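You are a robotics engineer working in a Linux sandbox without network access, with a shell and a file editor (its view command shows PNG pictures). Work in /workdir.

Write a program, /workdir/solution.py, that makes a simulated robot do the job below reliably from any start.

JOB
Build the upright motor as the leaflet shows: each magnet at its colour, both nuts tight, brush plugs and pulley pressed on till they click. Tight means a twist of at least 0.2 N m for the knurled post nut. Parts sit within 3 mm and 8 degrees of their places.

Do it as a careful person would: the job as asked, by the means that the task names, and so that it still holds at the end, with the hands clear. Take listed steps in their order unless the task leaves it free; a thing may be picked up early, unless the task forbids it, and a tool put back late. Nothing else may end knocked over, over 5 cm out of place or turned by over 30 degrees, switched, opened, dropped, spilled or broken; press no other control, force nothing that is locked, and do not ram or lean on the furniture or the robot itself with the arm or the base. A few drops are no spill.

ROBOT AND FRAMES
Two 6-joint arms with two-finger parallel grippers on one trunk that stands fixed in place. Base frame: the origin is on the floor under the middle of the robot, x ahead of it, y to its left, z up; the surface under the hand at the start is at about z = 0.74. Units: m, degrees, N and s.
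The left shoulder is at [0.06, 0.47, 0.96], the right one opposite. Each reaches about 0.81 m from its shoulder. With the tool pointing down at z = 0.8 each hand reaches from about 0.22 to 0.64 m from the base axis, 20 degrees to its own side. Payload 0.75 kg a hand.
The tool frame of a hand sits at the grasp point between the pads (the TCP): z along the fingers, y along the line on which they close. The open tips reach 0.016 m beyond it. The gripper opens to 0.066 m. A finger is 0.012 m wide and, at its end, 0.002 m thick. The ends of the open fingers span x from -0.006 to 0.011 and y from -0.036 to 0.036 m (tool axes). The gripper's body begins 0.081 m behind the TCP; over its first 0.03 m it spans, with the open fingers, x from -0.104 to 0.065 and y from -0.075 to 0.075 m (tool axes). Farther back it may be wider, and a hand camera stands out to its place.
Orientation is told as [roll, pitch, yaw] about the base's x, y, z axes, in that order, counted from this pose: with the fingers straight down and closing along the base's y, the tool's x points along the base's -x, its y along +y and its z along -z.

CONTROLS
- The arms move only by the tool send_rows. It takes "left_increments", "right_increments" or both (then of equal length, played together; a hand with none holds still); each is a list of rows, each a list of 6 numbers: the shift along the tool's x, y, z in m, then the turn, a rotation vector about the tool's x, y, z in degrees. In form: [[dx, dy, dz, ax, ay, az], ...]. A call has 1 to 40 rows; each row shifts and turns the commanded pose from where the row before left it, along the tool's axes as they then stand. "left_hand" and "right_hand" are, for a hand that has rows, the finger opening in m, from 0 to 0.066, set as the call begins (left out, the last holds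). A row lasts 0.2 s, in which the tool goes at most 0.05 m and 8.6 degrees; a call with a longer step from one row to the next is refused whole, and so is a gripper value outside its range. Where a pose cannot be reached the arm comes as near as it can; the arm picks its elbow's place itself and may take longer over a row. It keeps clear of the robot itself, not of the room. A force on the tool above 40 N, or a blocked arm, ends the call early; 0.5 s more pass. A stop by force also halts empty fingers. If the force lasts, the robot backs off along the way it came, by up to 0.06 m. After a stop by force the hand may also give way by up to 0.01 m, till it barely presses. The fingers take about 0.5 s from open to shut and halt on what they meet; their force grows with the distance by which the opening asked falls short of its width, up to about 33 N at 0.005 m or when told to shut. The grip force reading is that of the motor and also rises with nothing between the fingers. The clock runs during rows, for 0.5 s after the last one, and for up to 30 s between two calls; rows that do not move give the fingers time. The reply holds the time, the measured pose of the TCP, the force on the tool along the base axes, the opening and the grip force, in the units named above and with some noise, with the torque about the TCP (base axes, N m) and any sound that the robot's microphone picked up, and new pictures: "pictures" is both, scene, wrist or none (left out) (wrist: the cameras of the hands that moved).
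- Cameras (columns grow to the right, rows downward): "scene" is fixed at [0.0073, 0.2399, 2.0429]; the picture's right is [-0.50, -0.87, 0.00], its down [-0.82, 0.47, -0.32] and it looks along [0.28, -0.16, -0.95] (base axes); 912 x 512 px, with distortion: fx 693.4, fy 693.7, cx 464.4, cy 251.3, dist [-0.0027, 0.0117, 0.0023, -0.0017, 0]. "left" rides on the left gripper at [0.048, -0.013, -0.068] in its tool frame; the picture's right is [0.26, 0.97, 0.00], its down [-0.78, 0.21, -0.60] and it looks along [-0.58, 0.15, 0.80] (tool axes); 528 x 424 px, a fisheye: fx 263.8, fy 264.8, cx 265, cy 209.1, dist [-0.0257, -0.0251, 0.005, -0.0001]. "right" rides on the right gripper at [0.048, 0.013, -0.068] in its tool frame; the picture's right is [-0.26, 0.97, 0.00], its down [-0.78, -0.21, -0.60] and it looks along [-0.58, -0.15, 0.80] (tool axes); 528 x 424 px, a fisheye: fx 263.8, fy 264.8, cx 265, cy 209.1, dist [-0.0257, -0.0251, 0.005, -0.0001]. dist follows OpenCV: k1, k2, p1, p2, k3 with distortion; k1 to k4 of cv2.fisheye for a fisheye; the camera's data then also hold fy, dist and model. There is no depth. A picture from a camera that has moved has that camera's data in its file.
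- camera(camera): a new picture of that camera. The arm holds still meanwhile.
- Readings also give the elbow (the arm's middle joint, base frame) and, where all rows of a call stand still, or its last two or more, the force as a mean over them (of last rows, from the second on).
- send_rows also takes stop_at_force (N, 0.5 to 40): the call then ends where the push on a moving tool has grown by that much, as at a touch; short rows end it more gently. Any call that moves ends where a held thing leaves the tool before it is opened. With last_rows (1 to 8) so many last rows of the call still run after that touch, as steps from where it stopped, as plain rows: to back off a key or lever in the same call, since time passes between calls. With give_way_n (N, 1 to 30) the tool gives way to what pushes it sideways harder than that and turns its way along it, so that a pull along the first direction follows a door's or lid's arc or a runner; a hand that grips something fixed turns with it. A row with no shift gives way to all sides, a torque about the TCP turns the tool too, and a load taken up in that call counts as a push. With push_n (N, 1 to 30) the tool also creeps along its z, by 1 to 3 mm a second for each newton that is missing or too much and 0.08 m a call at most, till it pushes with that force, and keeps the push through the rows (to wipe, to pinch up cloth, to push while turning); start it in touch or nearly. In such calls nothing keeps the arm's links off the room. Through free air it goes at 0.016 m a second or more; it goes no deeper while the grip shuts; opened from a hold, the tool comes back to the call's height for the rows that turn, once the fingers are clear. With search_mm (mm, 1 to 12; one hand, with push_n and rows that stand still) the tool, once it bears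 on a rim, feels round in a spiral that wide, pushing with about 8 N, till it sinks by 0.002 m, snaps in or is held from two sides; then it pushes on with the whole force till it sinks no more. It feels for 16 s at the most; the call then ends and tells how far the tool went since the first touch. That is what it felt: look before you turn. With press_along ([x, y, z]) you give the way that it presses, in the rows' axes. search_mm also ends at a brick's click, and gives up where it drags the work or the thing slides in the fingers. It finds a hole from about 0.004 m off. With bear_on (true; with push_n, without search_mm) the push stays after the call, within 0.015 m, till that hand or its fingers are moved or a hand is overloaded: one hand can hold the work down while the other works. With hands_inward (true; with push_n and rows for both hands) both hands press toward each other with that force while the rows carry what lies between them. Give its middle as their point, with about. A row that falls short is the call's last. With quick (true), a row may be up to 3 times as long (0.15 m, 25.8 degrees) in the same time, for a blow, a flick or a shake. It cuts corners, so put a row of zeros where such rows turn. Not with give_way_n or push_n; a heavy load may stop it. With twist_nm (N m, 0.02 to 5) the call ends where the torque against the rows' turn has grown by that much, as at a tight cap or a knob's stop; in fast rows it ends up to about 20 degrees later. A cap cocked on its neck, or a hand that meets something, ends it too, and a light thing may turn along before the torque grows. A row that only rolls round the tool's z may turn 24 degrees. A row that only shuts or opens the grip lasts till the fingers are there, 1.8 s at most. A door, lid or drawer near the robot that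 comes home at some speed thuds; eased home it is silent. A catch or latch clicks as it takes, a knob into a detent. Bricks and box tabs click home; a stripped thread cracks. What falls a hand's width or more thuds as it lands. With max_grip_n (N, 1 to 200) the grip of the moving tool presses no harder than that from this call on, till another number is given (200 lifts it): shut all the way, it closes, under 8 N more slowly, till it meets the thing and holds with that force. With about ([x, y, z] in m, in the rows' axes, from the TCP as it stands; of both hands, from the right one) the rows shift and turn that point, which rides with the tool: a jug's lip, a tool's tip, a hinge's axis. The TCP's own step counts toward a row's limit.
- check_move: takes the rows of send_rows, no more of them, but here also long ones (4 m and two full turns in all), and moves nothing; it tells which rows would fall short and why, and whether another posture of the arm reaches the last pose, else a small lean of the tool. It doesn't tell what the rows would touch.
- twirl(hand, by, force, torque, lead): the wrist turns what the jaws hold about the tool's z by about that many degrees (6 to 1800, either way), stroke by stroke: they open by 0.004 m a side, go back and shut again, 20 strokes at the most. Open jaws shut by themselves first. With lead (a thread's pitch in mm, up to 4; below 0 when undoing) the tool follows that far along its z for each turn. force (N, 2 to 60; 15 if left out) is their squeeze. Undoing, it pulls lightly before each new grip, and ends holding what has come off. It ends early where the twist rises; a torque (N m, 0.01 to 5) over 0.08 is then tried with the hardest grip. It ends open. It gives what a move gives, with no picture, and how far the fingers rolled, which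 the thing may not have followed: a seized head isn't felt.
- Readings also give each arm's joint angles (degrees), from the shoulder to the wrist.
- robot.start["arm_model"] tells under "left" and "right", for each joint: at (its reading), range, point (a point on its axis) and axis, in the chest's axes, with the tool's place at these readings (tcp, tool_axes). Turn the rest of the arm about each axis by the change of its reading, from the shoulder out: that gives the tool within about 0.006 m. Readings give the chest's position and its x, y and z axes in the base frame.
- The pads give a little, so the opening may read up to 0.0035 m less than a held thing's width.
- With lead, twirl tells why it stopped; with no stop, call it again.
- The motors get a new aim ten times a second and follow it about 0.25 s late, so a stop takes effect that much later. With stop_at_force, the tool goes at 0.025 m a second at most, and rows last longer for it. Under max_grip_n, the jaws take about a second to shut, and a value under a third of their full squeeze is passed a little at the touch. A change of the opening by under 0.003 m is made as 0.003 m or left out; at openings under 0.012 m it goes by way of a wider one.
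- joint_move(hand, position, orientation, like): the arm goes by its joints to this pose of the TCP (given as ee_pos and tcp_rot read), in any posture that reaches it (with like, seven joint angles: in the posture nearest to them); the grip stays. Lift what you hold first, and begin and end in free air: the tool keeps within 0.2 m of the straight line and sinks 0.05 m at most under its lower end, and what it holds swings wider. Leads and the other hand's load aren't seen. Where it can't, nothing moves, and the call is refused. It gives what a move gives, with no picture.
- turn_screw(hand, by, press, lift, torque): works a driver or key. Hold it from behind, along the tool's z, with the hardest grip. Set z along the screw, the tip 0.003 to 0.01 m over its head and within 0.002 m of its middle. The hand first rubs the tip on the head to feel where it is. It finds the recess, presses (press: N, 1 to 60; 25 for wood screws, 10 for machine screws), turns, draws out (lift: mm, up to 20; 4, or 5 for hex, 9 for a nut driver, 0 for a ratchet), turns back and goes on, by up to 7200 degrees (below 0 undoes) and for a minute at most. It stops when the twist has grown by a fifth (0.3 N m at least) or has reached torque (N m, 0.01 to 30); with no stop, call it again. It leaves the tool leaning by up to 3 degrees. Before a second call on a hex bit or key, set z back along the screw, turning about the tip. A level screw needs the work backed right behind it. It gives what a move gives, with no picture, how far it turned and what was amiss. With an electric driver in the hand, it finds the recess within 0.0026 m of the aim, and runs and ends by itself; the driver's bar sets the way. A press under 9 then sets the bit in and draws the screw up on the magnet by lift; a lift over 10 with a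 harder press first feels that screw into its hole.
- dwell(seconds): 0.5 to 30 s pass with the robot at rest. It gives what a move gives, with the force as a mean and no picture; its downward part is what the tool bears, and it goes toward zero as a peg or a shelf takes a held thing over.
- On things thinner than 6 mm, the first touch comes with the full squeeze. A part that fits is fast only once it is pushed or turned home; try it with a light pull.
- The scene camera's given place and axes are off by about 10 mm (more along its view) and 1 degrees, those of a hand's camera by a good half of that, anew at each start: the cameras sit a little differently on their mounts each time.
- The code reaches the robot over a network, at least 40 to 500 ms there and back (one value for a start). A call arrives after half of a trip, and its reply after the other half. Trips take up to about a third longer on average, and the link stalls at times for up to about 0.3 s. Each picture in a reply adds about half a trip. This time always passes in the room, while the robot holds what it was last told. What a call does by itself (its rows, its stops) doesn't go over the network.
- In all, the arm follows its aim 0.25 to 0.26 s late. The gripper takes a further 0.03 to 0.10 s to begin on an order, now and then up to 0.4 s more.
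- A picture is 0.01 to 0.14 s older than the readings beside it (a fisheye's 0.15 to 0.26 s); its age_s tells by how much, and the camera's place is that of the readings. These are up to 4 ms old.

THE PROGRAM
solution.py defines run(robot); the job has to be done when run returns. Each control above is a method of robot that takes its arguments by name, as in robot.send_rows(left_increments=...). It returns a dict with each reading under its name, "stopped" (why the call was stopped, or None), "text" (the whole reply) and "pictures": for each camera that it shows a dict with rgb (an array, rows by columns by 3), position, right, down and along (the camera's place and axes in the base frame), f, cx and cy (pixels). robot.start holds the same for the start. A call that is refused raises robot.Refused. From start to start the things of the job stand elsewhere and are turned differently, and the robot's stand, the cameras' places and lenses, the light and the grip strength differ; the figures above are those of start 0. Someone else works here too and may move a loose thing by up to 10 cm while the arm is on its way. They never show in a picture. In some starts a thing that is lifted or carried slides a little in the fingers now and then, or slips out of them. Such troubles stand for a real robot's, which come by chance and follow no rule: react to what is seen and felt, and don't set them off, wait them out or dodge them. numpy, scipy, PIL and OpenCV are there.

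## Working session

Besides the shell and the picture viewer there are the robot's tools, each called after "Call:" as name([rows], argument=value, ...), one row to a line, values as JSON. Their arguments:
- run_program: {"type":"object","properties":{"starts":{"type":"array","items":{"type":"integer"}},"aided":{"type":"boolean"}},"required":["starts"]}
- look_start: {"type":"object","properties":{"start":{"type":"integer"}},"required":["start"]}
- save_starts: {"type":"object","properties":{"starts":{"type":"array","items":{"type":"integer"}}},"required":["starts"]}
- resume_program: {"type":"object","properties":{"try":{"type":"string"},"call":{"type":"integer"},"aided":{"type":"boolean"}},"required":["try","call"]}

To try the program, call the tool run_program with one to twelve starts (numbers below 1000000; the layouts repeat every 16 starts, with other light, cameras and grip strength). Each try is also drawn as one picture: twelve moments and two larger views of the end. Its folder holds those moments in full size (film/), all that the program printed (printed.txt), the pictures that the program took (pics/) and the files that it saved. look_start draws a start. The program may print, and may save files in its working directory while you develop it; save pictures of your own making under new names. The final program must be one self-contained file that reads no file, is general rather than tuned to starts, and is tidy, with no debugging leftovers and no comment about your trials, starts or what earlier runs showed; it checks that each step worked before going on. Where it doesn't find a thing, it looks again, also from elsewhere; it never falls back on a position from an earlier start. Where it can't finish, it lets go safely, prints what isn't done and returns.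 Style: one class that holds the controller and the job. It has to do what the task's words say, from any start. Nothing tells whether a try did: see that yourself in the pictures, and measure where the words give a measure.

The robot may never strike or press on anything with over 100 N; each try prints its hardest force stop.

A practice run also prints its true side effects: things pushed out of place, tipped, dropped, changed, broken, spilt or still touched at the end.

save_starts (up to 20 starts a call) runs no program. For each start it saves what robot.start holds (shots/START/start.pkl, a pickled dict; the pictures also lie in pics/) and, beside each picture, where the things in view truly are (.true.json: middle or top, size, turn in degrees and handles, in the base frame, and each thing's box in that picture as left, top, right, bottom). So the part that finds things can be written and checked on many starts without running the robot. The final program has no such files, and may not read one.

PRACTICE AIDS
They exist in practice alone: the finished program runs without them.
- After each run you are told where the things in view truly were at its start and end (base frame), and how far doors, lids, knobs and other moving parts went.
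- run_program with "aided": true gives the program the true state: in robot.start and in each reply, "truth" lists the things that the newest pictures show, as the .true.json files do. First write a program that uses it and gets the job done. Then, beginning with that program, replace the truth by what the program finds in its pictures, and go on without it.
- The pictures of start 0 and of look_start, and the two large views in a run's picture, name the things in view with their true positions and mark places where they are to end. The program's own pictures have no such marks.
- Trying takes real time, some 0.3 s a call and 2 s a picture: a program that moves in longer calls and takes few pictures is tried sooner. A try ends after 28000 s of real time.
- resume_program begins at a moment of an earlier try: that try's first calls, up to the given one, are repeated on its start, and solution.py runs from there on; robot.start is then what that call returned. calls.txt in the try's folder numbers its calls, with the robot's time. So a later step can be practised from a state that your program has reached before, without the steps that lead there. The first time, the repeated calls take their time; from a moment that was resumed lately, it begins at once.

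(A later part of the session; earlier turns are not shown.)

```bash
cd /workdir; cat src/e_control.py
```

```text
# ------------------------------------------------------------------ the controller and the job

WIDE_OPEN = 66.0
TABLE_HEIGHT, DECK_FRONT, DECK_TOP = 740.0, 173.0, 866.0
JOINT_OFFSET_SPREAD = np.array([2.0, 1, 1, 3, 2, 3])
JOINT_STIFFNESS = np.array([43, 265, 227, 78, 37, 10.4])  # N m a radian
JOINT_READINESS = np.array([0.12, 0.08, 1, 1, 1, 1])  # waist and shoulder hardly follow small steps
SET_DOWN_COST = 5.0
NUT_OPENING = 36.0
TIGHT_TWIST, AMPLE_TWIST = 0.2, 0.31  # N m


def poor_sight(tools, kind):
    """The cost of watching a held part from so low that distances are hard to tell, or from so high that it hides its mouth."""
    angle = np.degrees(np.arccos(-tools[..., 2, :3] @ SIGHT))
    return (np.maximum(angle - 45, 0) / 13) ** 3 + (np.maximum(kind.blind - angle, 0) / 6) ** 2


def cheapest_chain(start, table, seat):
    """Stances (station, carry, place) from the start to the seat, with up to two stops on the table between."""
    relay = table.costs.min(2)
    remaining, onward = [seat.costs.min((1, 2))], []
    for _ in range(2):
        onward.append(relay + remaining[-1][:, None])
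        remaining.append((relay + onward[-1].min(0)).min(1) + SET_DOWN_COST)
    totals = start.costs.min((1, 2)) + np.array(remaining)
    if totals.min() == np.inf:
        return None
    stops, carry = np.unravel_index(totals.argmin(), totals.shape)
    chain = [(start, carry, 0)]
    for costs in onward[:stops][::-1]:
        place = (relay[carry] + costs.min(0)).argmin()
        chain += [(table, carry, place), (table, costs[:, place].argmin(), place)]
        carry = chain[-1][1]
    return chain + [(seat, carry, 0)]


class MotorBuilder:
    """Drives both arms and puts the motor together. A step that goes wrong raises a RuntimeError."""

    def __init__(self, robot):
        self.robot, self.reply = robot, robot.start
        self.table, self.foot, self.area = TABLE_HEIGHT, None, None
        self.oriented, self.surveys, self.sightings = False, 0, {}
        self.clicked = False
        self.parts = {name: Record(name=name, kind=kind, seat=seat, mouths=mouths, pose=None, last_seen=None, fitted=False,
                                   done=False, failures=[])
                      for name, kind, seat, mouths in (*STEPS, ('parts block', BLOCK, None, None))}
        self.arms = {}
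        chest = shift(*np.multiply(robot.start['chest position'], 1000))
        for hand in HANDS:
            shoulder = apply(chest, np.multiply(robot.start['arm_model'][hand]['point'][1], 1000))
            self.arms[hand] = Record(shoulder=shoulder, offsets=np.zeros(6), command=self.reading(hand),
                                     mount=self.camera_mount(hand), held=None, parked=False)

    # ---------------------------------------------------------- readings

    def reading(self, hand):
        pose = shift(*np.multiply(self.reply[hand + '_ee_pos'], 1000))
        pose[:3, :3] = Rotation.from_euler('xyz', self.reply[hand + '_tcp_rot'], degrees=True).as_matrix()
        return pose @ POINTING_DOWN

    def angles(self, hand):
        """The joint angles as the motors read them."""
        return joints(self.arms[hand].shoulder, self.reading(hand))

    def aims(self, hand):
        """The joint angles as they are commanded."""
        return joints(self.arms[hand].shoulder, self.arms[hand].command)

    def tool(self, hand):
        """Where the tool truly is."""
        arm = self.arms[hand]
        return forward(arm.shoulder, self.angles(hand) + arm.offsets)

    def carried(self, hand):
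        """The true pose of what the hand holds."""
        return self.tool(hand) @ invert(self.arms[hand].held.grip)

    def opening(self, hand):
        return 1000 * self.reply[hand + '_gripper_width']

    def wrist_torque(self, hand):
        """The torque with which the wrist turns clockwise, its own friction included."""
        return -np.dot(self.reply[hand + '_torque'], self.reading(hand)[:3, 2])

    def camera_mount(self, hand):
        """The camera's true pose on the tool."""
        picture = self.reply['pictures'][hand]
        camera = shift(*np.multiply(picture['position'], 1000))
        camera[:3, :3] = Rotation.from_matrix(np.transpose([picture[k] for k in ('right', 'down', 'along')])).as_matrix()
        return locate_camera(picture, invert(self.reading(hand)) @ camera, self.opening(hand))

    def look(self, hand):
        self.send(hand, [], pictures='wrist')
        view = make_view(self.reply['pictures'][hand])
        view.hand, view.angles, view.jaws = hand, self.angles(hand), fingers(self.opening(hand))
        return self.situate(view)

    def situate(self, view):
        """Sets where a picture was taken from, by what is now known of the arm."""
        arm = self.arms[view.hand]
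        tool = forward(arm.shoulder, view.angles + arm.offsets)
        view.camera, view.obstacles = tool @ arm.mount, [(view.jaws, tool)]
        return view

    # ---------------------------------------------------------- motion

    def play(self, hand, rows, end, opening=None, **options):
        """Plays rows that lead the command to the pose end. Tells why the robot stopped them, if it did."""
        arm = self.arms[hand]
        options[hand + '_increments'] = (np.array(rows, float) / [1000, 1000, 1000, 1, 1, 1]).tolist()
        if opening is not None:
            options[hand + '_hand'] = float(np.clip(opening, 0, WIDE_OPEN)) / 1000
        try:
            self.reply = self.robot.send_rows(**options)
        except self.robot.Refused as refusal:
            raise RuntimeError(f'a move was refused: {refusal}') from refusal
        stopped = self.reply['stopped']
        arm.command = self.reading(hand) if stopped or 'out of reach' in self.reply['text'] else end
        arm.parked = False
        self.clicked |= any(sound in str(self.reply.get('heard')) for sound in ('snap', 'click'))
        self.debug('stopped', None, None, None, stopped) if stopped else None
        self.debug('heard', None, None, None, self.reply['heard']) if self.reply.get('heard') else None
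        self.debug('reach', None, None, None, [l for l in self.reply['text'].split('\n') if 'reach' in l]) if 'out of reach' in self.reply['text'] else None
        if arm.held and self.opening(hand) < max(arm.held.width - 5, 1):
            part, arm.held = arm.held, None
            self.squeeze(hand, part.width + 5)
            self.lose(part, self.tool(hand), 'is not between the fingers any more')
        return stopped

    def send(self, hand, path, rest=1, may_stop=False, **options):
        """Plays a path of joint angles, given as the motors are to read them. Tells whether it ran to its end."""
        arm = self.arms[hand]
        waypoints, commands = [arm.command, *(forward(arm.shoulder, q) for q in path)], []
        for a, b in zip(waypoints, waypoints[1:]):
            step = to_six(invert(a) @ b)
            count = int(max(length(step[:3]) / 45, length(step[3:]) / 8)) + 1
            commands += [blend(a, b, (i + 1) / count) for i in range(count)]
        commands += waypoints[-1:] * rest
        for first in range(0, len(commands), 40):
            rows, reached = [], arm.command
            for command in commands[first:first + 40]:
                step = to_six(invert(reached) @ command)
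                rows.append(np.r_[step[:3].round(1), step[3:].round(2)])  # as the robot rounds them
                reached = reached @ from_six(rows[-1])
            stopped = self.play(hand, rows, reached, **options)
            if stopped and not may_stop:
                raise RuntimeError(f'the {hand} arm was {stopped}')
            if stopped:
                return False
        return True

    def roll(self, hand, angle, step, wait=0, **options):
        """Turns the wrist alone, after waiting some rows for the fingers. Tells why it was stopped, if it was."""
        q, count = self.aims(hand), int(abs(angle) / step) + 1
        each = round(angle / count, 2)
        stopped = self.play(hand, [[0] * 6] * wait + [[0, 0, 0, 0, 0, each]] * count,
                            self.arms[hand].command @ turn('z', each * count), **options)
        if stopped:
            self.send(hand, [np.r_[q[:5], self.angles(hand)[5]]], rest=0, may_stop=True)
        return stopped

    def squeeze(self, hand, opening, **options):
        return self.send(hand, [], rest=4, opening=opening, **options)

    def reachable(self, hand, tool, reach=590):
        """The pose, drawn toward the shoulder as far as is needed to reach it."""
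        wrist = apply(tool, [0, 0, -WRIST_TO_TCP]) - self.arms[hand].shoulder
        spare = min(np.sqrt(reach ** 2 - wrist[2] ** 2) / length(wrist[:2]) - 1, 0)
        return shift(*(spare * wrist[:2])) @ tool

    def aloft(self, hand, tool):
        """The pose, raised until the hand and what it holds pass over everything on the table."""
        points = skin_of(fingers(WIDE_OPEN) + HOUSING)
        held = self.arms[hand].held
        if held:
            points = np.vstack([points, apply(invert(held.grip), held.kind.skin)])
        return self.reachable(hand, shift(z=max(self.table + 132 - apply(tool, points)[:, 2].min(), 0)) @ tool)

    def travel(self, hand, goal, opening=None, rest=1):
        """Goes up, across and down to a true pose. The fingers take a new opening only when they are up."""
        arm = self.arms[hand]

        def upright_way(tool):
            heights = np.arange(0, self.aloft(hand, tool)[2, 3] - tool[2, 3], 14)
            return [joints(arm.shoulder, self.reachable(hand, shift(z=z) @ tool, 594)) - arm.offsets for z in heights]

        start = self.tool(hand)
        ends = [joints(arm.shoulder, self.aloft(hand, tool)) for tool in (start, goal)]
        count = int(np.abs(ends[1] - ends[0]) @ [1 / 3, 1 / 5, 1 / 5, 1 / 9, 1 / 9, 1 / 9]) + 2
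        across = [joints(arm.shoulder, self.aloft(hand, forward(arm.shoulder, q))) - arm.offsets
                  for q in np.linspace(*ends, count)]
        up = upright_way(start)[1:] + across[:1]
        if opening is not None and len(up) > 1:
            self.send(hand, up, rest=0)
            up = []
        self.send(hand, up + across + upright_way(goal)[::-1], rest=rest, opening=opening)

    def park(self, hand):
        side = HANDS[hand]
        if not self.arms[hand].parked:
            self.travel(hand, shift(300, side * 420, self.table + 260) @ turn('z', -side * 12) @ POINTING_DOWN, rest=0)
            self.arms[hand].parked = True

    def make_way_for(self, hand):
        for other in HANDS:
            if other != hand:
                self.park(other)

    def nearer_hand(self, pose):
        return min(HANDS, key=lambda hand: length(pose[:2, 3] - self.arms[hand].shoulder[:2]))

    def look_at(self, hand, place, distance, bearing=0, slant=25, roll=0):
        """Takes a picture from the shoulder's side that has a place on the table in its clear part."""
        arm, target = self.arms[hand], np.array([max(place[0], 240), place[1], self.table])
        facing = turn('z', heading(target - arm.shoulder) + HANDS[hand] * bearing)
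        for lean in range(slant - 20, 50, 3):
            tool = facing @ turn('y', -lean) @ turn('z', roll) @ POINTING_DOWN
            sight = apply(tool @ turn('y', -20), [0, 0, distance])
            tool[:3, 3] = target - sight - apply(tool, arm.mount[:3, 3])
            tool[:3, 3] += sight / sight[2] * max(self.table + 155 - tool[2, 3], 0)
            if length(apply(tool, [0, 0, -WRIST_TO_TCP]) - arm.shoulder) < 575:
                break
        self.make_way_for(hand)
        self.travel(hand, tool, WIDE_OPEN)
        return self.look(hand)

    # ---------------------------------------------------------- fine motion

    def glide(self, hand, goal, pace=8.0, **options):
        """Moves straight to a true pose, taking the joints' present lag along."""
        shoulder, start = self.arms[hand].shoulder, self.tool(hand)
        lag = self.aims(hand) - joints(shoulder, start)
        way = to_six(invert(start) @ goal)
        count = int(max(length(way[:3]) / pace, length(way[3:]) / 5)) + 1
        shares = np.linspace(0, 1, count + 1)[1:]
        self.send(hand, [joints(shoulder, blend(start, goal, share)) + lag for share in shares], **options)

    def lift(self, hand, height):
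        self.glide(hand, self.reachable(hand, shift(z=height) @ self.tool(hand), 596), pace=5)

    def settle(self, hand, goal, tolerance=1.2, tries=5, point=FINGERTIP):
        """Corrects the arm in free air until a point on the tool is where it lies in a true pose."""
        arm = self.arms[hand]
        for _ in range(tries):
            off = to_six(invert(goal @ shift(*point)) @ self.tool(hand) @ shift(*point))
            if length(off[:3]) < tolerance and length(off[3:5]) < 1 and abs(off[5]) < tolerance / 2:
                return
            if length(off[:3]) < 4 and length(off[3:5]) < 1:
                self.bounce(hand, self.steer(hand, self.aims(hand), point, -0.7 * goal[:3, :3] @ off[:3], -0.7 * off[5]))
            else:
                self.bounce(hand, self.aims(hand) + 0.8 * (joints(arm.shoulder, goal) - arm.offsets - self.angles(hand)))
        self.debug('unsettled', None, None, None, to_six(invert(goal @ shift(*point)) @ self.tool(hand) @ shift(*point)))

    def steer(self, hand, q, point, way, spin=0.0):
        """Joint angles that move a point on the tool a short way and spin the tool, by the joints that follow best."""
        shoulder = self.arms[hand].shoulder
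        at = forward(shoulder, q) @ shift(*point)
        rates = np.transpose([to_six(invert(at) @ forward(shoulder, q + 0.01 * unit) @ shift(*point)) for unit in np.eye(6)])
        wanted = np.r_[way @ at[:3, :3] * 4 / max(length(way), 4), spin]
        return q + JOINT_READINESS * np.linalg.lstsq(100 * rates[[0, 1, 2, 5]] * JOINT_READINESS, wanted, rcond=None)[0]

    def bounce(self, hand, q, height=22.0):
        """Comes down onto the joint angles from above, which takes up the play and repeats better than a small step."""
        shoulder = self.arms[hand].shoulder
        up = joints(shoulder, self.reachable(hand, shift(z=height) @ forward(shoulder, q), 600)) - q
        self.send(hand, [q + share * up for share in (1, 1, 1, 0.7, 0.45, 0.3, 0.15, 0)], give_way_n=30)

    def loaded(self, hand, q, point, force):
        """Joint aims that make the arm, stopped at the angles q, press down with a force at a point on the tool."""
        shoulder = self.arms[hand].shoulder
        levers = [apply(forward(shoulder, q + 0.01 * unit) - forward(shoulder, q), point)[2] for unit in np.eye(6)]
        return q - np.degrees(force * np.array(levers) / np.radians(10) / JOINT_STIFFNESS)

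    # ---------------------------------------------------------- planning

    def strain(self, hand, tools):
        """How awkward tool poses are for an arm; infinite where it cannot work."""
        shoulder = self.arms[hand].shoulder
        q, reach = joints(shoulder, tools), length(tools[..., :3, 3] - WRIST_TO_TCP * tools[..., :3, 2] - shoulder)
        cost = ((np.maximum(reach - 550, 0) / 25) ** 2 + (np.maximum(q[..., 1] - 64, 0) / 2.5) ** 2 + (q[..., 3] / 100) ** 2
                + (np.maximum(40 - q[..., 4], 0) / 15) ** 2 + (q[..., 5] / 130) ** 2 + 7.5 * (1 + tools[..., 2, 2]) + 30 * tools[..., 2, 1] ** 2)
        lowest = (tools[..., 2, :3] @ HOUSING_CORNERS.T).min(-1) + tools[..., 2, 3]
        works = ((reach < 592) & (reach > 250) & (q[..., 1] < 68.5) & (np.abs(q[..., 3]) < 130) & (q[..., 4] > 18)
                 & (q[..., 4] < 118) & (np.abs(q[..., 5]) < 165) & (lowest > self.table + 10))
        return np.where(works, cost, np.inf)

    def scenery(self, *without):
        """The bodies that stand on the table, with their poses; the foot comes first."""
        return [(FOOT, self.foot)] + [(part.kind.body, part.pose) for part in self.parts.values()
                                      if part.pose is not None and not any(part is other for other in without)]

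    def motor(self):
        """The foot as one body with the bridge and the nuts once they are tight, and the rest of the scenery."""
        firm = [self.parts[name] for name in ('bridge', 'left nut', 'right nut') if self.parts['right nut'].done]
        return FOOT + [placed(solid, part.seat) for part in firm for solid in part.kind.body], self.scenery(*firm)[1:]

    def cloud(self, without):
        return np.vstack([apply(pose, skin_of(body)) for body, pose in self.scenery(without)])

    def crowding(self, hand, tool, opening, cloud):
        """The cost of having the hand so near to the robot's own body and to other things."""
        arm, jaws = self.arms[hand], fingers(opening)
        points = apply(forward(arm.shoulder, joints(arm.shoulder, tool) - arm.offsets), skin_of(jaws + HOUSING))
        if ((points[:, 0] < DECK_FRONT) & (points[:, 2] < DECK_TOP)).any():
            return np.inf
        room = min(clearance(jaws, tool, cloud), clearance(HOUSING, tool, cloud) - 4)
        return np.inf if room < 1.2 else (max(7 - room, 0) / 2.5) ** 2

    def free_opening(self, hand, tool, part):
        """How wide the fingers can open round a part without coming near anything else."""
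        cloud = self.cloud(part)
        slope = abs(tool[2, 1]) * (apply(tool, FINGERTIP)[2] < self.table + 12)

        def cost(opening):
            lopsided = max((opening + part.width) / 2 * slope - 4.5, 0)
            return (min(self.crowding(hand, tool, opening, cloud), 20 + opening) + lopsided ** 2
                    - 1.8 * np.log(opening - part.width))

        return min((min(part.width + spare, WIDE_OPEN) for spare in (26, 20, 15, 11, 8, 5)), key=cost)

    def free_places(self, part, rest):
        """The part's poses in this rest on bare table, within the area that the parts came from."""
        radius = length(apply(rest, part.kind.skin)[:, :2]).max()
        spots = self.foot[:2, 3] + lattice((300, 300), (30, 30))
        spots = spots[self.area.find_simplex(spots) >= 0]
        spots = spots[KDTree(self.cloud(part)[:, :2]).query(spots)[0] > radius + 25]
        yaws = (0,) if turns_freely(part.kind, rest) else range(0, 360, 20)
        return [shift(*spot, self.table) @ turn('z', yaw) @ rest for spot in spots for yaw in yaws]

    def route(self, part, rest):
        """The next carry of a part: to its seat, or to a place on the table, in this rest, from which it gets there.

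        The chain of stances is chosen by strain; crowding, which takes longer to reckon, is added for those chosen.
        """
        kind, cloud = part.kind, self.cloud(part)
        carries = list(carries_for(kind, tilt(part.pose) > 45))

        def station(poses, rise, spare, inexact):
            costs = [np.maximum(*(self.strain(carry.hand, shift(z=z) @ poses @ carry.grip) for z in (0, rise)))
                     + (0 if carry.exact else inexact * carry.clumsy) for carry in carries]
            return Record(poses=poses, costs=np.array(costs), spare=spare, checked=set())

        places = self.free_places(part, rest)
        start = station(equivalents(kind, [part.pose], range(-32, 33, 8)), 40, 8, 1)
        table = station(equivalents(kind, places), 40, 10, 1) if places else start
        seat = station(equivalents(kind, [shift(z=3) @ self.foot @ part.seat @ kind.entry]),
                       part.mouths[0].height - part.seat[2, 3] + 11, 5, np.inf)
        seat.costs += [poor_sight(seat.poses @ carry.grip, kind) for carry in carries]
        for failure in part.failures:
            start.costs[[carry.hand == failure.hand and np.abs(carry.grip - failure.grip)[:3, :3].max() < 0.15
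                         for carry in carries]] += 3
        settled = False
        while not settled:
            chain, settled = cheapest_chain(start, table, seat), True
            if not chain:
                return None
            for stop, i, place in chain:
                stance, carry = (i, place, stop.costs[i, place].argmin()), carries[i]
                if stance not in stop.checked:
                    tool = stop.poses[stance[1:]] @ carry.grip
                    stop.costs[stance] += self.crowding(carry.hand, tool, carry.width + stop.spare, cloud)
                    stop.checked.add(stance)
                    settled = False
        plan = carries[chain[0][1]]
        plan.start, plan.end = (stop.poses[place, stop.costs[i, place].argmin()] for stop, i, place in chain[:2])
        plan.seat = invert(self.foot) @ shift(z=-3) @ plan.end if chain[1][0] is seat else None
        self.debug('route', None, None, None, (part.name, [(carries[c].hand[0], round(float(stop.costs[c, p].min()), 1)) for stop, c, p in chain], tilt(plan.start @ plan.grip @ POINTING_DOWN), tilt(plan.end @ plan.grip @ POINTING_DOWN), plan.width))
        return plan

    def plan_carry(self, part):
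        """Plans for a part. Where that cannot be taken, a loose one of the same kind takes its turn."""
        twins = [other for other in self.parts.values()
                 if other.kind is part.kind and other is not part and other.pose is not None and not other.fitted]
        for twin in (part, *twins):
            part.pose, twin.pose = twin.pose, part.pose
            for rest in sorted(part.kind.rests, key=lambda pose: length(pose[2, :3] - part.pose[2, :3])):
                plan = self.route(part, rest)
                if plan:
                    return plan
        self.oriented = False
        raise RuntimeError(f'no arm can take the {part.name} to its place')

    def easiest(self, hand, tools, part, opening, costs=0):
        """The least cost of strain and crowding among tool poses at a part, and the number of that pose."""
        cloud, best = self.cloud(part), (np.inf, 0)
        costs = costs + np.maximum(self.strain(hand, tools), self.strain(hand, shift(z=25) @ tools))
        for i in np.argsort(costs):
            if costs[i] < best[0]:
                best = min(best, (costs[i] + self.crowding(hand, tools[i], opening, cloud), i))
        return best

    def stance_over(self, part, point, opening):
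        """The hand and tool pose that most easily bring the fingers' toe to a true point on a fitted part."""
        tools = np.array([shift(*point) @ turn('z', bearing) @ turn('y', -lean) @ POINTING_DOWN @ shift(*-TOE)
                          for bearing in range(0, 360, 15) for lean in range(0, 31, 5)])
        (cost, i), hand = min((self.easiest(hand, tools, part, opening), hand) for hand in HANDS)
        if cost == np.inf:
            raise RuntimeError(f'no arm can reach the {part.name} on the motor')
        return hand, tools[i]

    def place_for(self, hand):
        """Where to put the held part down: as near to where it came from as the present grip allows."""
        part = self.arms[hand].held
        rest = min(part.kind.rests, key=lambda pose: length(pose[2, :3] - part.home[2, :3]))
        poses = equivalents(part.kind, [part.home, *self.free_places(part, rest)]).reshape(-1, 4, 4)
        detours = length(poses[:, :2, 3] - part.home[:2, 3]) / 30
        return poses[self.easiest(hand, poses @ part.grip, part, part.width + 8, detours)[1]]
```

```bash
cd /workdir; cat src/g_handling.py
```

```text
    # ---------------------------------------------------------- taking and putting

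    def reach_for(self, part, plan):
        """Brings the open fingers down on either side of a loose part, measuring it on the way."""
        hand, across = plan.hand, (part.pose @ plan.grip)[:3, 1]
        rise = apply(part.pose, part.kind.skin)[:, 2].max() - apply(part.pose @ plan.grip, FINGERTIP)[2] + 10
        above = shift(*rise * ([0, 0, 1] - across[2] * across) / (1 - across[2] ** 2))
        self.make_way_for(hand)
        self.travel(hand, self.reachable(hand, shift(z=28) @ above @ part.pose @ plan.grip), WIDE_OPEN)
        view = self.look(hand)
        self.confirm(part, view, 12)
        self.confirm_neighbours(part, view)
        part.failures.append(plan)  # until it has come off
        goal = part.pose @ plan.grip
        self.glide(hand, above @ goal, opening=self.free_opening(hand, goal, part))
        tolerance = np.clip((self.opening(hand) - part.width) / 6, 1.2, 2)
        self.settle(hand, above @ goal, tolerance)
        self.confirm(part, self.look(hand), 4)
        goal = part.pose @ plan.grip
        sunk = self.table + 0.6 - apply(goal, skin_of(fingers(self.opening(hand))))[:, 2].min()
        goal[2, 3] += max(sunk, 0)
        self.glide(hand, goal, pace=4)
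        self.settle(hand, goal, tolerance, 2)
        self.debug('at grasp', None, None, None, (to_six(invert(goal) @ self.tool(hand)), self.tool(hand)[2, 3] - goal[2, 3], sunk, self.opening(hand), self.reply[hand + '_wrist_force']))
        if self.tool(hand)[2, 3] > goal[2, 3] + 3.5:
            self.lift(hand, 30)
            self.lose(part, part.pose, 'is in the way of the fingers')
        if sunk > 0 and abs(across[2]) > 0.06:  # of two fingers at unlike heights, the lower one is to feel the table
            self.glide(hand, shift(z=-3) @ self.tool(hand))
            self.debug('felt', None, None, None, (self.tool(hand)[2, 3] - goal[2, 3], self.reply[hand + '_wrist_force']))

    def pick(self, part, plan):
        hand, arm = plan.hand, self.arms[plan.hand]
        part.pose, part.width = plan.start, plan.width
        self.reach_for(part, plan)
        opening, tool = self.opening(hand), self.tool(hand)
        if self.squeeze(hand, 0, max_grip_n=200, may_stop=True):
            tool = self.tool(hand)
        self.debug('shut', None, None, None, (self.opening(hand), self.reply[hand + '_finger_force'], self.reply[hand + '_wrist_force']))
        if abs(self.opening(hand) + 1 - part.width) > min(4, part.width / 2 + 0.5):
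            self.squeeze(hand, opening, may_stop=True)
            self.lose(part, part.pose, 'was not gripped well')
        grip = invert(part.pose) @ tool
        part.grip = invert(plan.swing) @ grip @ shift(y=(invert(grip) @ plan.grip)[1, 3])
        part.home, part.pose, arm.held = part.pose @ plan.swing, None, part
        part.struck, part.illusion = False, 0.0
        self.lift(hand, 30)
        self.refit_held(hand, self.look(hand))

    def let_go(self, hand, pose):
        arm = self.arms[hand]
        part, arm.held = arm.held, None
        part.pose = pose
        self.squeeze(hand, self.free_opening(hand, self.tool(hand), part))
        self.lift(hand, 36)

    def set_down(self, hand, pose):
        """Puts the held part on the table."""
        part = self.arms[hand].held
        self.travel(hand, self.reachable(hand, shift(z=25) @ pose @ part.grip))
        self.refit_held(hand, self.look(hand))
        self.glide(hand, shift(z=8) @ pose @ part.grip)
        self.settle(hand, shift(z=8) @ pose @ part.grip, 2.0, 3)
        self.glide(hand, shift(z=-3) @ pose @ part.grip, pace=2)
        self.debug('set down', None, None, None, to_six(invert(pose) @ self.carried(hand)))
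        self.let_go(hand, shift(*self.carried(hand)[:2, 3] - pose[:2, 3]) @ pose)

    def empty_hands(self):
        for hand, arm in self.arms.items():
            if arm.held:
                self.set_down(hand, self.place_for(hand))

    # ---------------------------------------------------------- putting a part in

    def over_seat(self, seat, mouth, height=0):
        """The true pose of a part on its way down to its seat, at a height over one of its mouths."""
        pose = shift(z=mouth.height + height - seat[2, 3]) @ seat @ shift(mouth.aside)
        result = self.foot @ pose
        if mouth.host:
            host = self.parts[mouth.host]
            result[:2, 3] = (host.pose @ invert(host.seat) @ pose)[:2, 3]
        return result

    def align(self, hand, seat):
        """Holds the part just over its first mouth and measures both anew."""
        part = self.arms[hand].held
        mouth = part.mouths[0]
        self.travel(hand, self.reachable(hand, self.over_seat(seat, mouth, 18) @ part.grip, 594))
        for hover, tolerance in ((12, 2.5), (6, 1.2), (6, 1.2)):
            before = self.over_seat(seat, mouth, hover) @ part.grip
            self.settle(hand, before, tolerance, point=invert(part.grip)[:3, 3])
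            view = self.look(hand)
            seen = self.refit_held(hand, view)
            self.refit_motor(view)
            if mouth.host:
                self.refit_host(self.parts[mouth.host], view)
            change = to_six(invert(before) @ self.over_seat(seat, mouth, hover) @ part.grip)
            if seen and hover == 6 and length(change) < 1.2:
                return
        if not seen:
            raise RuntimeError(f'the {part.name} cannot be made out between the fingers')

    def thread(self, hand, place, play, lift, doubt, pecks):
        """Pecks about a true point, ever deeper, until the held part's lower end sinks in or shifts in the fingers."""
        arm, part, width = self.arms[hand], self.arms[hand].held, self.opening(hand)
        point, spots = invert(part.grip)[:3, 3], lattice((4.5, 4.5), (0.3, 0.3))
        sight = (self.tool(hand)[:3, :3] @ SIGHT)[:2]
        vague = (0.45 / (sight @ sight + 1e-6) + 0.4) * (spots @ sight) ** 2
        belief = np.exp(-0.5 * (length(spots) ** 2 - vague) / doubt ** 2)
        nearby = length(spots[:, None] - spots) < play
        q = self.aims(hand)
        for _ in range(3):
            self.bounce(hand, q, lift - 8)
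            at = self.carried(hand)[:3, 3] - place
            self.debug('dry', None, None, None, at)
            if length(at[:2]) < 1.8:
                break
            q = self.steer(hand, q, point, np.r_[-0.7 * at[:2], 0])
        q = joints(arm.shoulder, shift(z=-5.2 - at[2]) @ arm.command)
        for _ in range(max(round(pecks * 0.9 / play), 3)):
            aim = spots[(nearby @ belief).argmax()]
            q = self.steer(hand, q, point, np.r_[0.7 * (aim - at[:2]), -0.4])
            self.bounce(hand, q, lift)
            if -2.3 < self.carried(hand)[2, 3] - place[2] < -1.1:
                self.send(hand, [joints(arm.shoulder, shift(z=-4) @ arm.command)], give_way_n=30)
            at = self.carried(hand)[:3, 3] - place
            self.debug('peck', None, None, None, (place[2] - self.table, aim, at, self.reply[hand + '_wrist_force'], self.opening(hand)))
            if at[2] < -2.3:
                excess = at[:2] * max(1 - 0.7 * play / length(at[:2]), 0)
                part.grip = invert(shift(*-excess) @ self.carried(hand)) @ self.tool(hand)
                return True
            if abs(self.opening(hand) - width) > 0.5:
                break
            belief *= 1 - 0.8 * np.exp(-0.5 * (length(spots - at[:2]) / (0.6 * play)) ** 2)
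        return False

    def lower(self, hand, goal):
        """Lowers the held part toward a true pose, and tells how far above it the part has stayed."""
        self.glide(hand, shift(*goal[:3, 3] - self.carried(hand)[:3, 3]) @ self.tool(hand), pace=3)
        self.debug('lower', None, None, None, (goal[2, 3] - self.table, self.carried(hand)[:3, 3] - goal[:3, 3], self.reply[hand + '_wrist_force']))
        return self.carried(hand)[2, 3] - goal[2, 3]

    def slide(self, hand, goal):
        """Steers the held part's lower end down a slant to a true point, and tells how far above that it has stayed."""
        arm, start = self.arms[hand], self.carried(hand)[:3, 3]
        for aim in np.linspace(start, goal, 9)[1:]:
            q = joints(arm.shoulder, shift(z=(goal[2] - start[2]) / 8) @ arm.command)
            way = 0.8 * (aim - self.carried(hand)[:3, 3]) * [1, 1, 0]
            self.send(hand, [self.steer(hand, q, invert(arm.held.grip)[:3, 3], way)])
            self.debug('slide', None, None, None, (aim[2] - self.table, self.carried(hand)[:3, 3] - aim, self.reply[hand + '_wrist_force']))
        return self.carried(hand)[2, 3] - goal[2]

    def enter(self, hand, seat, doubt, pecks):
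        """Takes the held part through its mouths and down to its seat. Tells whether it has got there."""
        part = self.arms[hand].held
        for mouth in part.mouths:
            depth = part.mouths[0].height - mouth.height
            if depth and self.lower(hand, self.over_seat(seat, mouth, 3)) > 6:
                return False
            lift = min(depth + 9, 27) if depth else 27
            place = self.over_seat(seat, mouth)[:3, 3]
            place[:2] -= polar(mouth.short, heading(place - self.arms[hand].shoulder))
            if not self.thread(hand, place, mouth.play, lift, doubt, pecks):
                return False
        if part.kind.drift:
            return self.slide(hand, apply(self.foot @ seat, [part.kind.drift, 0, -1])) < 3.8
        return self.lower(hand, self.over_seat(seat, mouth, seat[2, 3] + part.kind.proud - 3 - mouth.height)) < 7

    def put_in(self, part, plan):
        hand, self.clicked = plan.hand, False
        for doubt, pecks in ((0.9, 5), (1.3, 6), (1.7, 8), (2.0, 8)):
            self.align(hand, plan.seat)
            if length(to_six(invert(plan.grip) @ part.grip)[3:]) > 12:
                raise RuntimeError(f'the {part.name} has turned between the fingers')
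            if self.enter(hand, plan.seat, doubt, pecks) or self.clicked:
                break
            part.struck = True
        else:
            raise RuntimeError(f'the {part.name} does not go in')
        if part.kind.fastening == 'press':
            self.press(hand, apply(invert(part.grip), part.kind.hold), 25)
        part.fitted = True
        self.let_go(hand, self.foot @ shift(z=part.kind.proud) @ part.seat)
        self.check_seated(hand, part, part.kind.proud)

    def bring(self, part):
        """Takes a loose part to its seat, by way of the table where one carry will not do."""
        for _ in range(4):
            plan = self.plan_carry(part)
            self.pick(part, plan)
            if plan.seat is not None:
                self.put_in(part, plan)
                return
            self.set_down(plan.hand, plan.end @ plan.swing)
            part.failures.pop()
        raise RuntimeError(f'the {part.name} gets no nearer to its place')

    # ---------------------------------------------------------- pressing home

    def press(self, hand, point, most):
        """Presses down ever harder at a point on the tool, until something clicks."""
        q = self.aims(hand)
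        for force in range(5, most + 1, 5):
            if self.clicked or not self.send(hand, [self.loaded(hand, q, point, force)], rest=2, may_stop=True):
                break
            self.debug('press', None, None, None, (force, apply(invert(self.foot) @ self.tool(hand), point), self.reply[hand + '_wrist_force']))
        self.send(hand, [q], may_stop=True)

    def press_home(self, part):
        """Presses on a part with the fingertips; they straddle the shaft that comes through the pulley."""
        top, opening = [0, 0, 2 * part.kind.middle[2]], 9 if part.kind is PULLEY else 0
        hand, tool = self.stance_over(part, apply(part.pose, top), opening)
        self.make_way_for(hand)
        self.travel(hand, self.reachable(hand, shift(z=30) @ tool), 40)
        self.gap_under(part, self.look(hand))
        tool = shift(*apply(part.pose, top) - apply(tool, TOE)) @ tool
        self.glide(hand, shift(z=9) @ tool, opening=opening)
        self.settle(hand, shift(z=9) @ tool, tries=7)
        self.glide(hand, shift(z=-2) @ tool, pace=2)
        self.press(hand, TOE, 45)
        self.lift(hand, 40)
        self.squeeze(hand, 40)
        self.check_seated(hand, part, 0)
        if not self.clicked:
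            raise RuntimeError(f'the {part.name} has not clicked')

    # ---------------------------------------------------------- the nuts

    def nut_stance(self, hand, nut, height):
        """Tool pose with the wrist's axis through a nut and the fingertips at a height, as upright as the arm reaches."""
        shoulder, at = self.arms[hand].shoulder, apply(self.foot, [*nut.seat[:2, 3], height])
        lean = np.degrees(np.arcsin(max(length(at[:2] - shoulder[:2]) - 582, 0) / (WRIST_TO_TCP + FINGERTIP[2])))
        return shift(*at) @ turn('z', heading(at - shoulder)) @ turn('y', -lean) @ POINTING_DOWN @ shift(z=-FINGERTIP[2])

    def leave_nut(self, hand, nut, why):
        self.squeeze(hand, NUT_OPENING + 6)
        self.lift(hand, 30)
        raise RuntimeError(f'the fingers {why} the {nut.name}')

    def wind_back(self, hand, nut, angle, point):
        """Opens, turns the wrist back to an angle and brings a point on the tool back into the nut."""
        for attempt in range(4):
            off = apply(self.tool(hand), point) - apply(self.foot @ nut.seat, [0, 0, 7.5])
            if attempt and length(off) < 2:
                break
            q = self.steer(hand, self.aims(hand), point, -0.5 * off)
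            self.send(hand, [q], opening=NUT_OPENING)
            if self.roll(hand, angle - q[5], 23, wait=3 if attempt else 0, twist_nm=0.1):
                self.leave_nut(hand, nut, 'have caught on')
        self.debug('centred', None, None, None, (attempt, off))

    def tighten(self, hand, nut):
        """Turns a nut with the hardest grip, pressing down to hold the foot. Tells the highest twist that it has taken."""
        self.wind_back(hand, nut, -38, np.array([2.2, 0, 14]))
        self.roll(hand, 10, 4)
        friction, twists = self.wrist_torque(hand), [0.0]
        self.squeeze(hand, 0, max_grip_n=200)
        q = self.aims(hand)
        self.send(hand, [self.loaded(hand, q, FINGERTIP, 6)], rest=2)
        self.debug('loaded', None, None, None, (self.opening(hand), apply(invert(self.foot) @ self.tool(hand), FINGERTIP), self.reply[hand + '_wrist_force']))
        while len(twists) < 12 and max(twists) < AMPLE_TWIST and self.opening(hand) > NUT.width - 4:
            self.roll(hand, 4.5, 1.6)
            twists.append(self.wrist_torque(hand) - friction)
        self.debug('twists', None, None, None, (self.reply[hand + '_finger_force'], friction, np.array(twists[1:]), apply(invert(self.foot) @ self.tool(hand), FINGERTIP)))
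        self.send(hand, [np.r_[q[:5], self.angles(hand)[5]]], may_stop=True)
        self.squeeze(hand, NUT_OPENING)
        return max(twists)

    def run_down(self, hand, nut):
        """Turns a nut in strokes until it is down on the bridge: lightly at first, then firmly enough to feel it land."""
        arm, signs = self.arms[hand], 0
        for _ in range(16):
            self.wind_back(hand, nut, -140, np.array([0, 0, 16.0]))
            gap = self.gap_under(nut, self.look(hand))
            if gap == np.inf:
                self.check_seated(hand, nut, NUT.proud)
                raise RuntimeError(f'the {nut.name} was out of sight')
            signs += gap < 0.3
            upward = arm.command[2, 3] - self.reading(hand)[2, 3] - 2.5
            if gap > NUT.proud - 1 and upward > 0:  # a nut that is not yet on its thread would rise with the arm
                self.send(hand, [joints(arm.shoulder, shift(z=-upward) @ arm.command)])
            grip, step, twist = (9, 14, 0.06) if gap > 2.8 else (24, 9, 0.08)
            stopped = self.roll(hand, 280, step, wait=7, opening=0, max_grip_n=grip, twist_nm=twist)
            if self.opening(hand) < NUT.width - 2.2:
                self.leave_nut(hand, nut, 'have slipped off')
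            if stopped and gap < 2.5 or signs > 2:
                return
        raise RuntimeError(f'the {nut.name} does not run down')

    def screw_down(self, nut):
        hand = self.nearer_hand(nut.pose)
        self.make_way_for(hand)
        self.travel(hand, self.reachable(hand, self.nut_stance(hand, nut, 118), 594), NUT_OPENING)
        self.refit_motor(self.look(hand))
        self.glide(hand, self.nut_stance(hand, nut, 95), pace=4)
        self.settle(hand, self.nut_stance(hand, nut, 95), 1.5)
        self.roll(hand, -140 - self.aims(hand)[5], 23, wait=3)  # the arm sags onto its aim while the wrist turns
        self.run_down(hand, nut)
        tight = any(self.tighten(hand, nut) >= twist for twist in (AMPLE_TWIST, 1.25 * TIGHT_TWIST, TIGHT_TWIST))
        self.lift(hand, 30)
        self.check_seated(hand, nut, 0)
        if not tight:
            raise RuntimeError(f'the {nut.name} is not tight')

    # ---------------------------------------------------------- the job

    def install(self, part):
        """Does one step of the leaflet, and begins it anew after a mishap. Tells whether it is done."""
        for _ in range(6):
            try:
                self.empty_hands()
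                self.find(part)
                if not part.fitted:
                    self.bring(part)
                if part.kind.fastening == 'screw':
                    self.screw_down(part)
                elif part.kind.fastening == 'press' and not self.clicked:
                    self.press_home(part)
                part.done, part.pose = True, self.foot @ part.seat
                return True
            except RuntimeError as mishap:
                print(f'{part.name}: {mishap}')
                self.debug('MISHAP', None, None, None, mishap)
        return False

    def stand_clear(self):
        for _ in range(3):
            try:
                self.empty_hands()
                for hand in HANDS:
                    self.park(hand)
                return
            except RuntimeError as mishap:
                print(f'while standing clear: {mishap}')

    def build(self):
        to_do = [name for name, *_ in STEPS]
        while to_do and self.install(self.parts[to_do[0]]):
            self.debug('DONE', None, None, None, to_do[0])
            del to_do[0]
        self.stand_clear()
        print('Not done: ' + ', '.join(to_do) if to_do else 'The motor is built.')


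def run(robot):
    MotorBuilder(robot).build()
```

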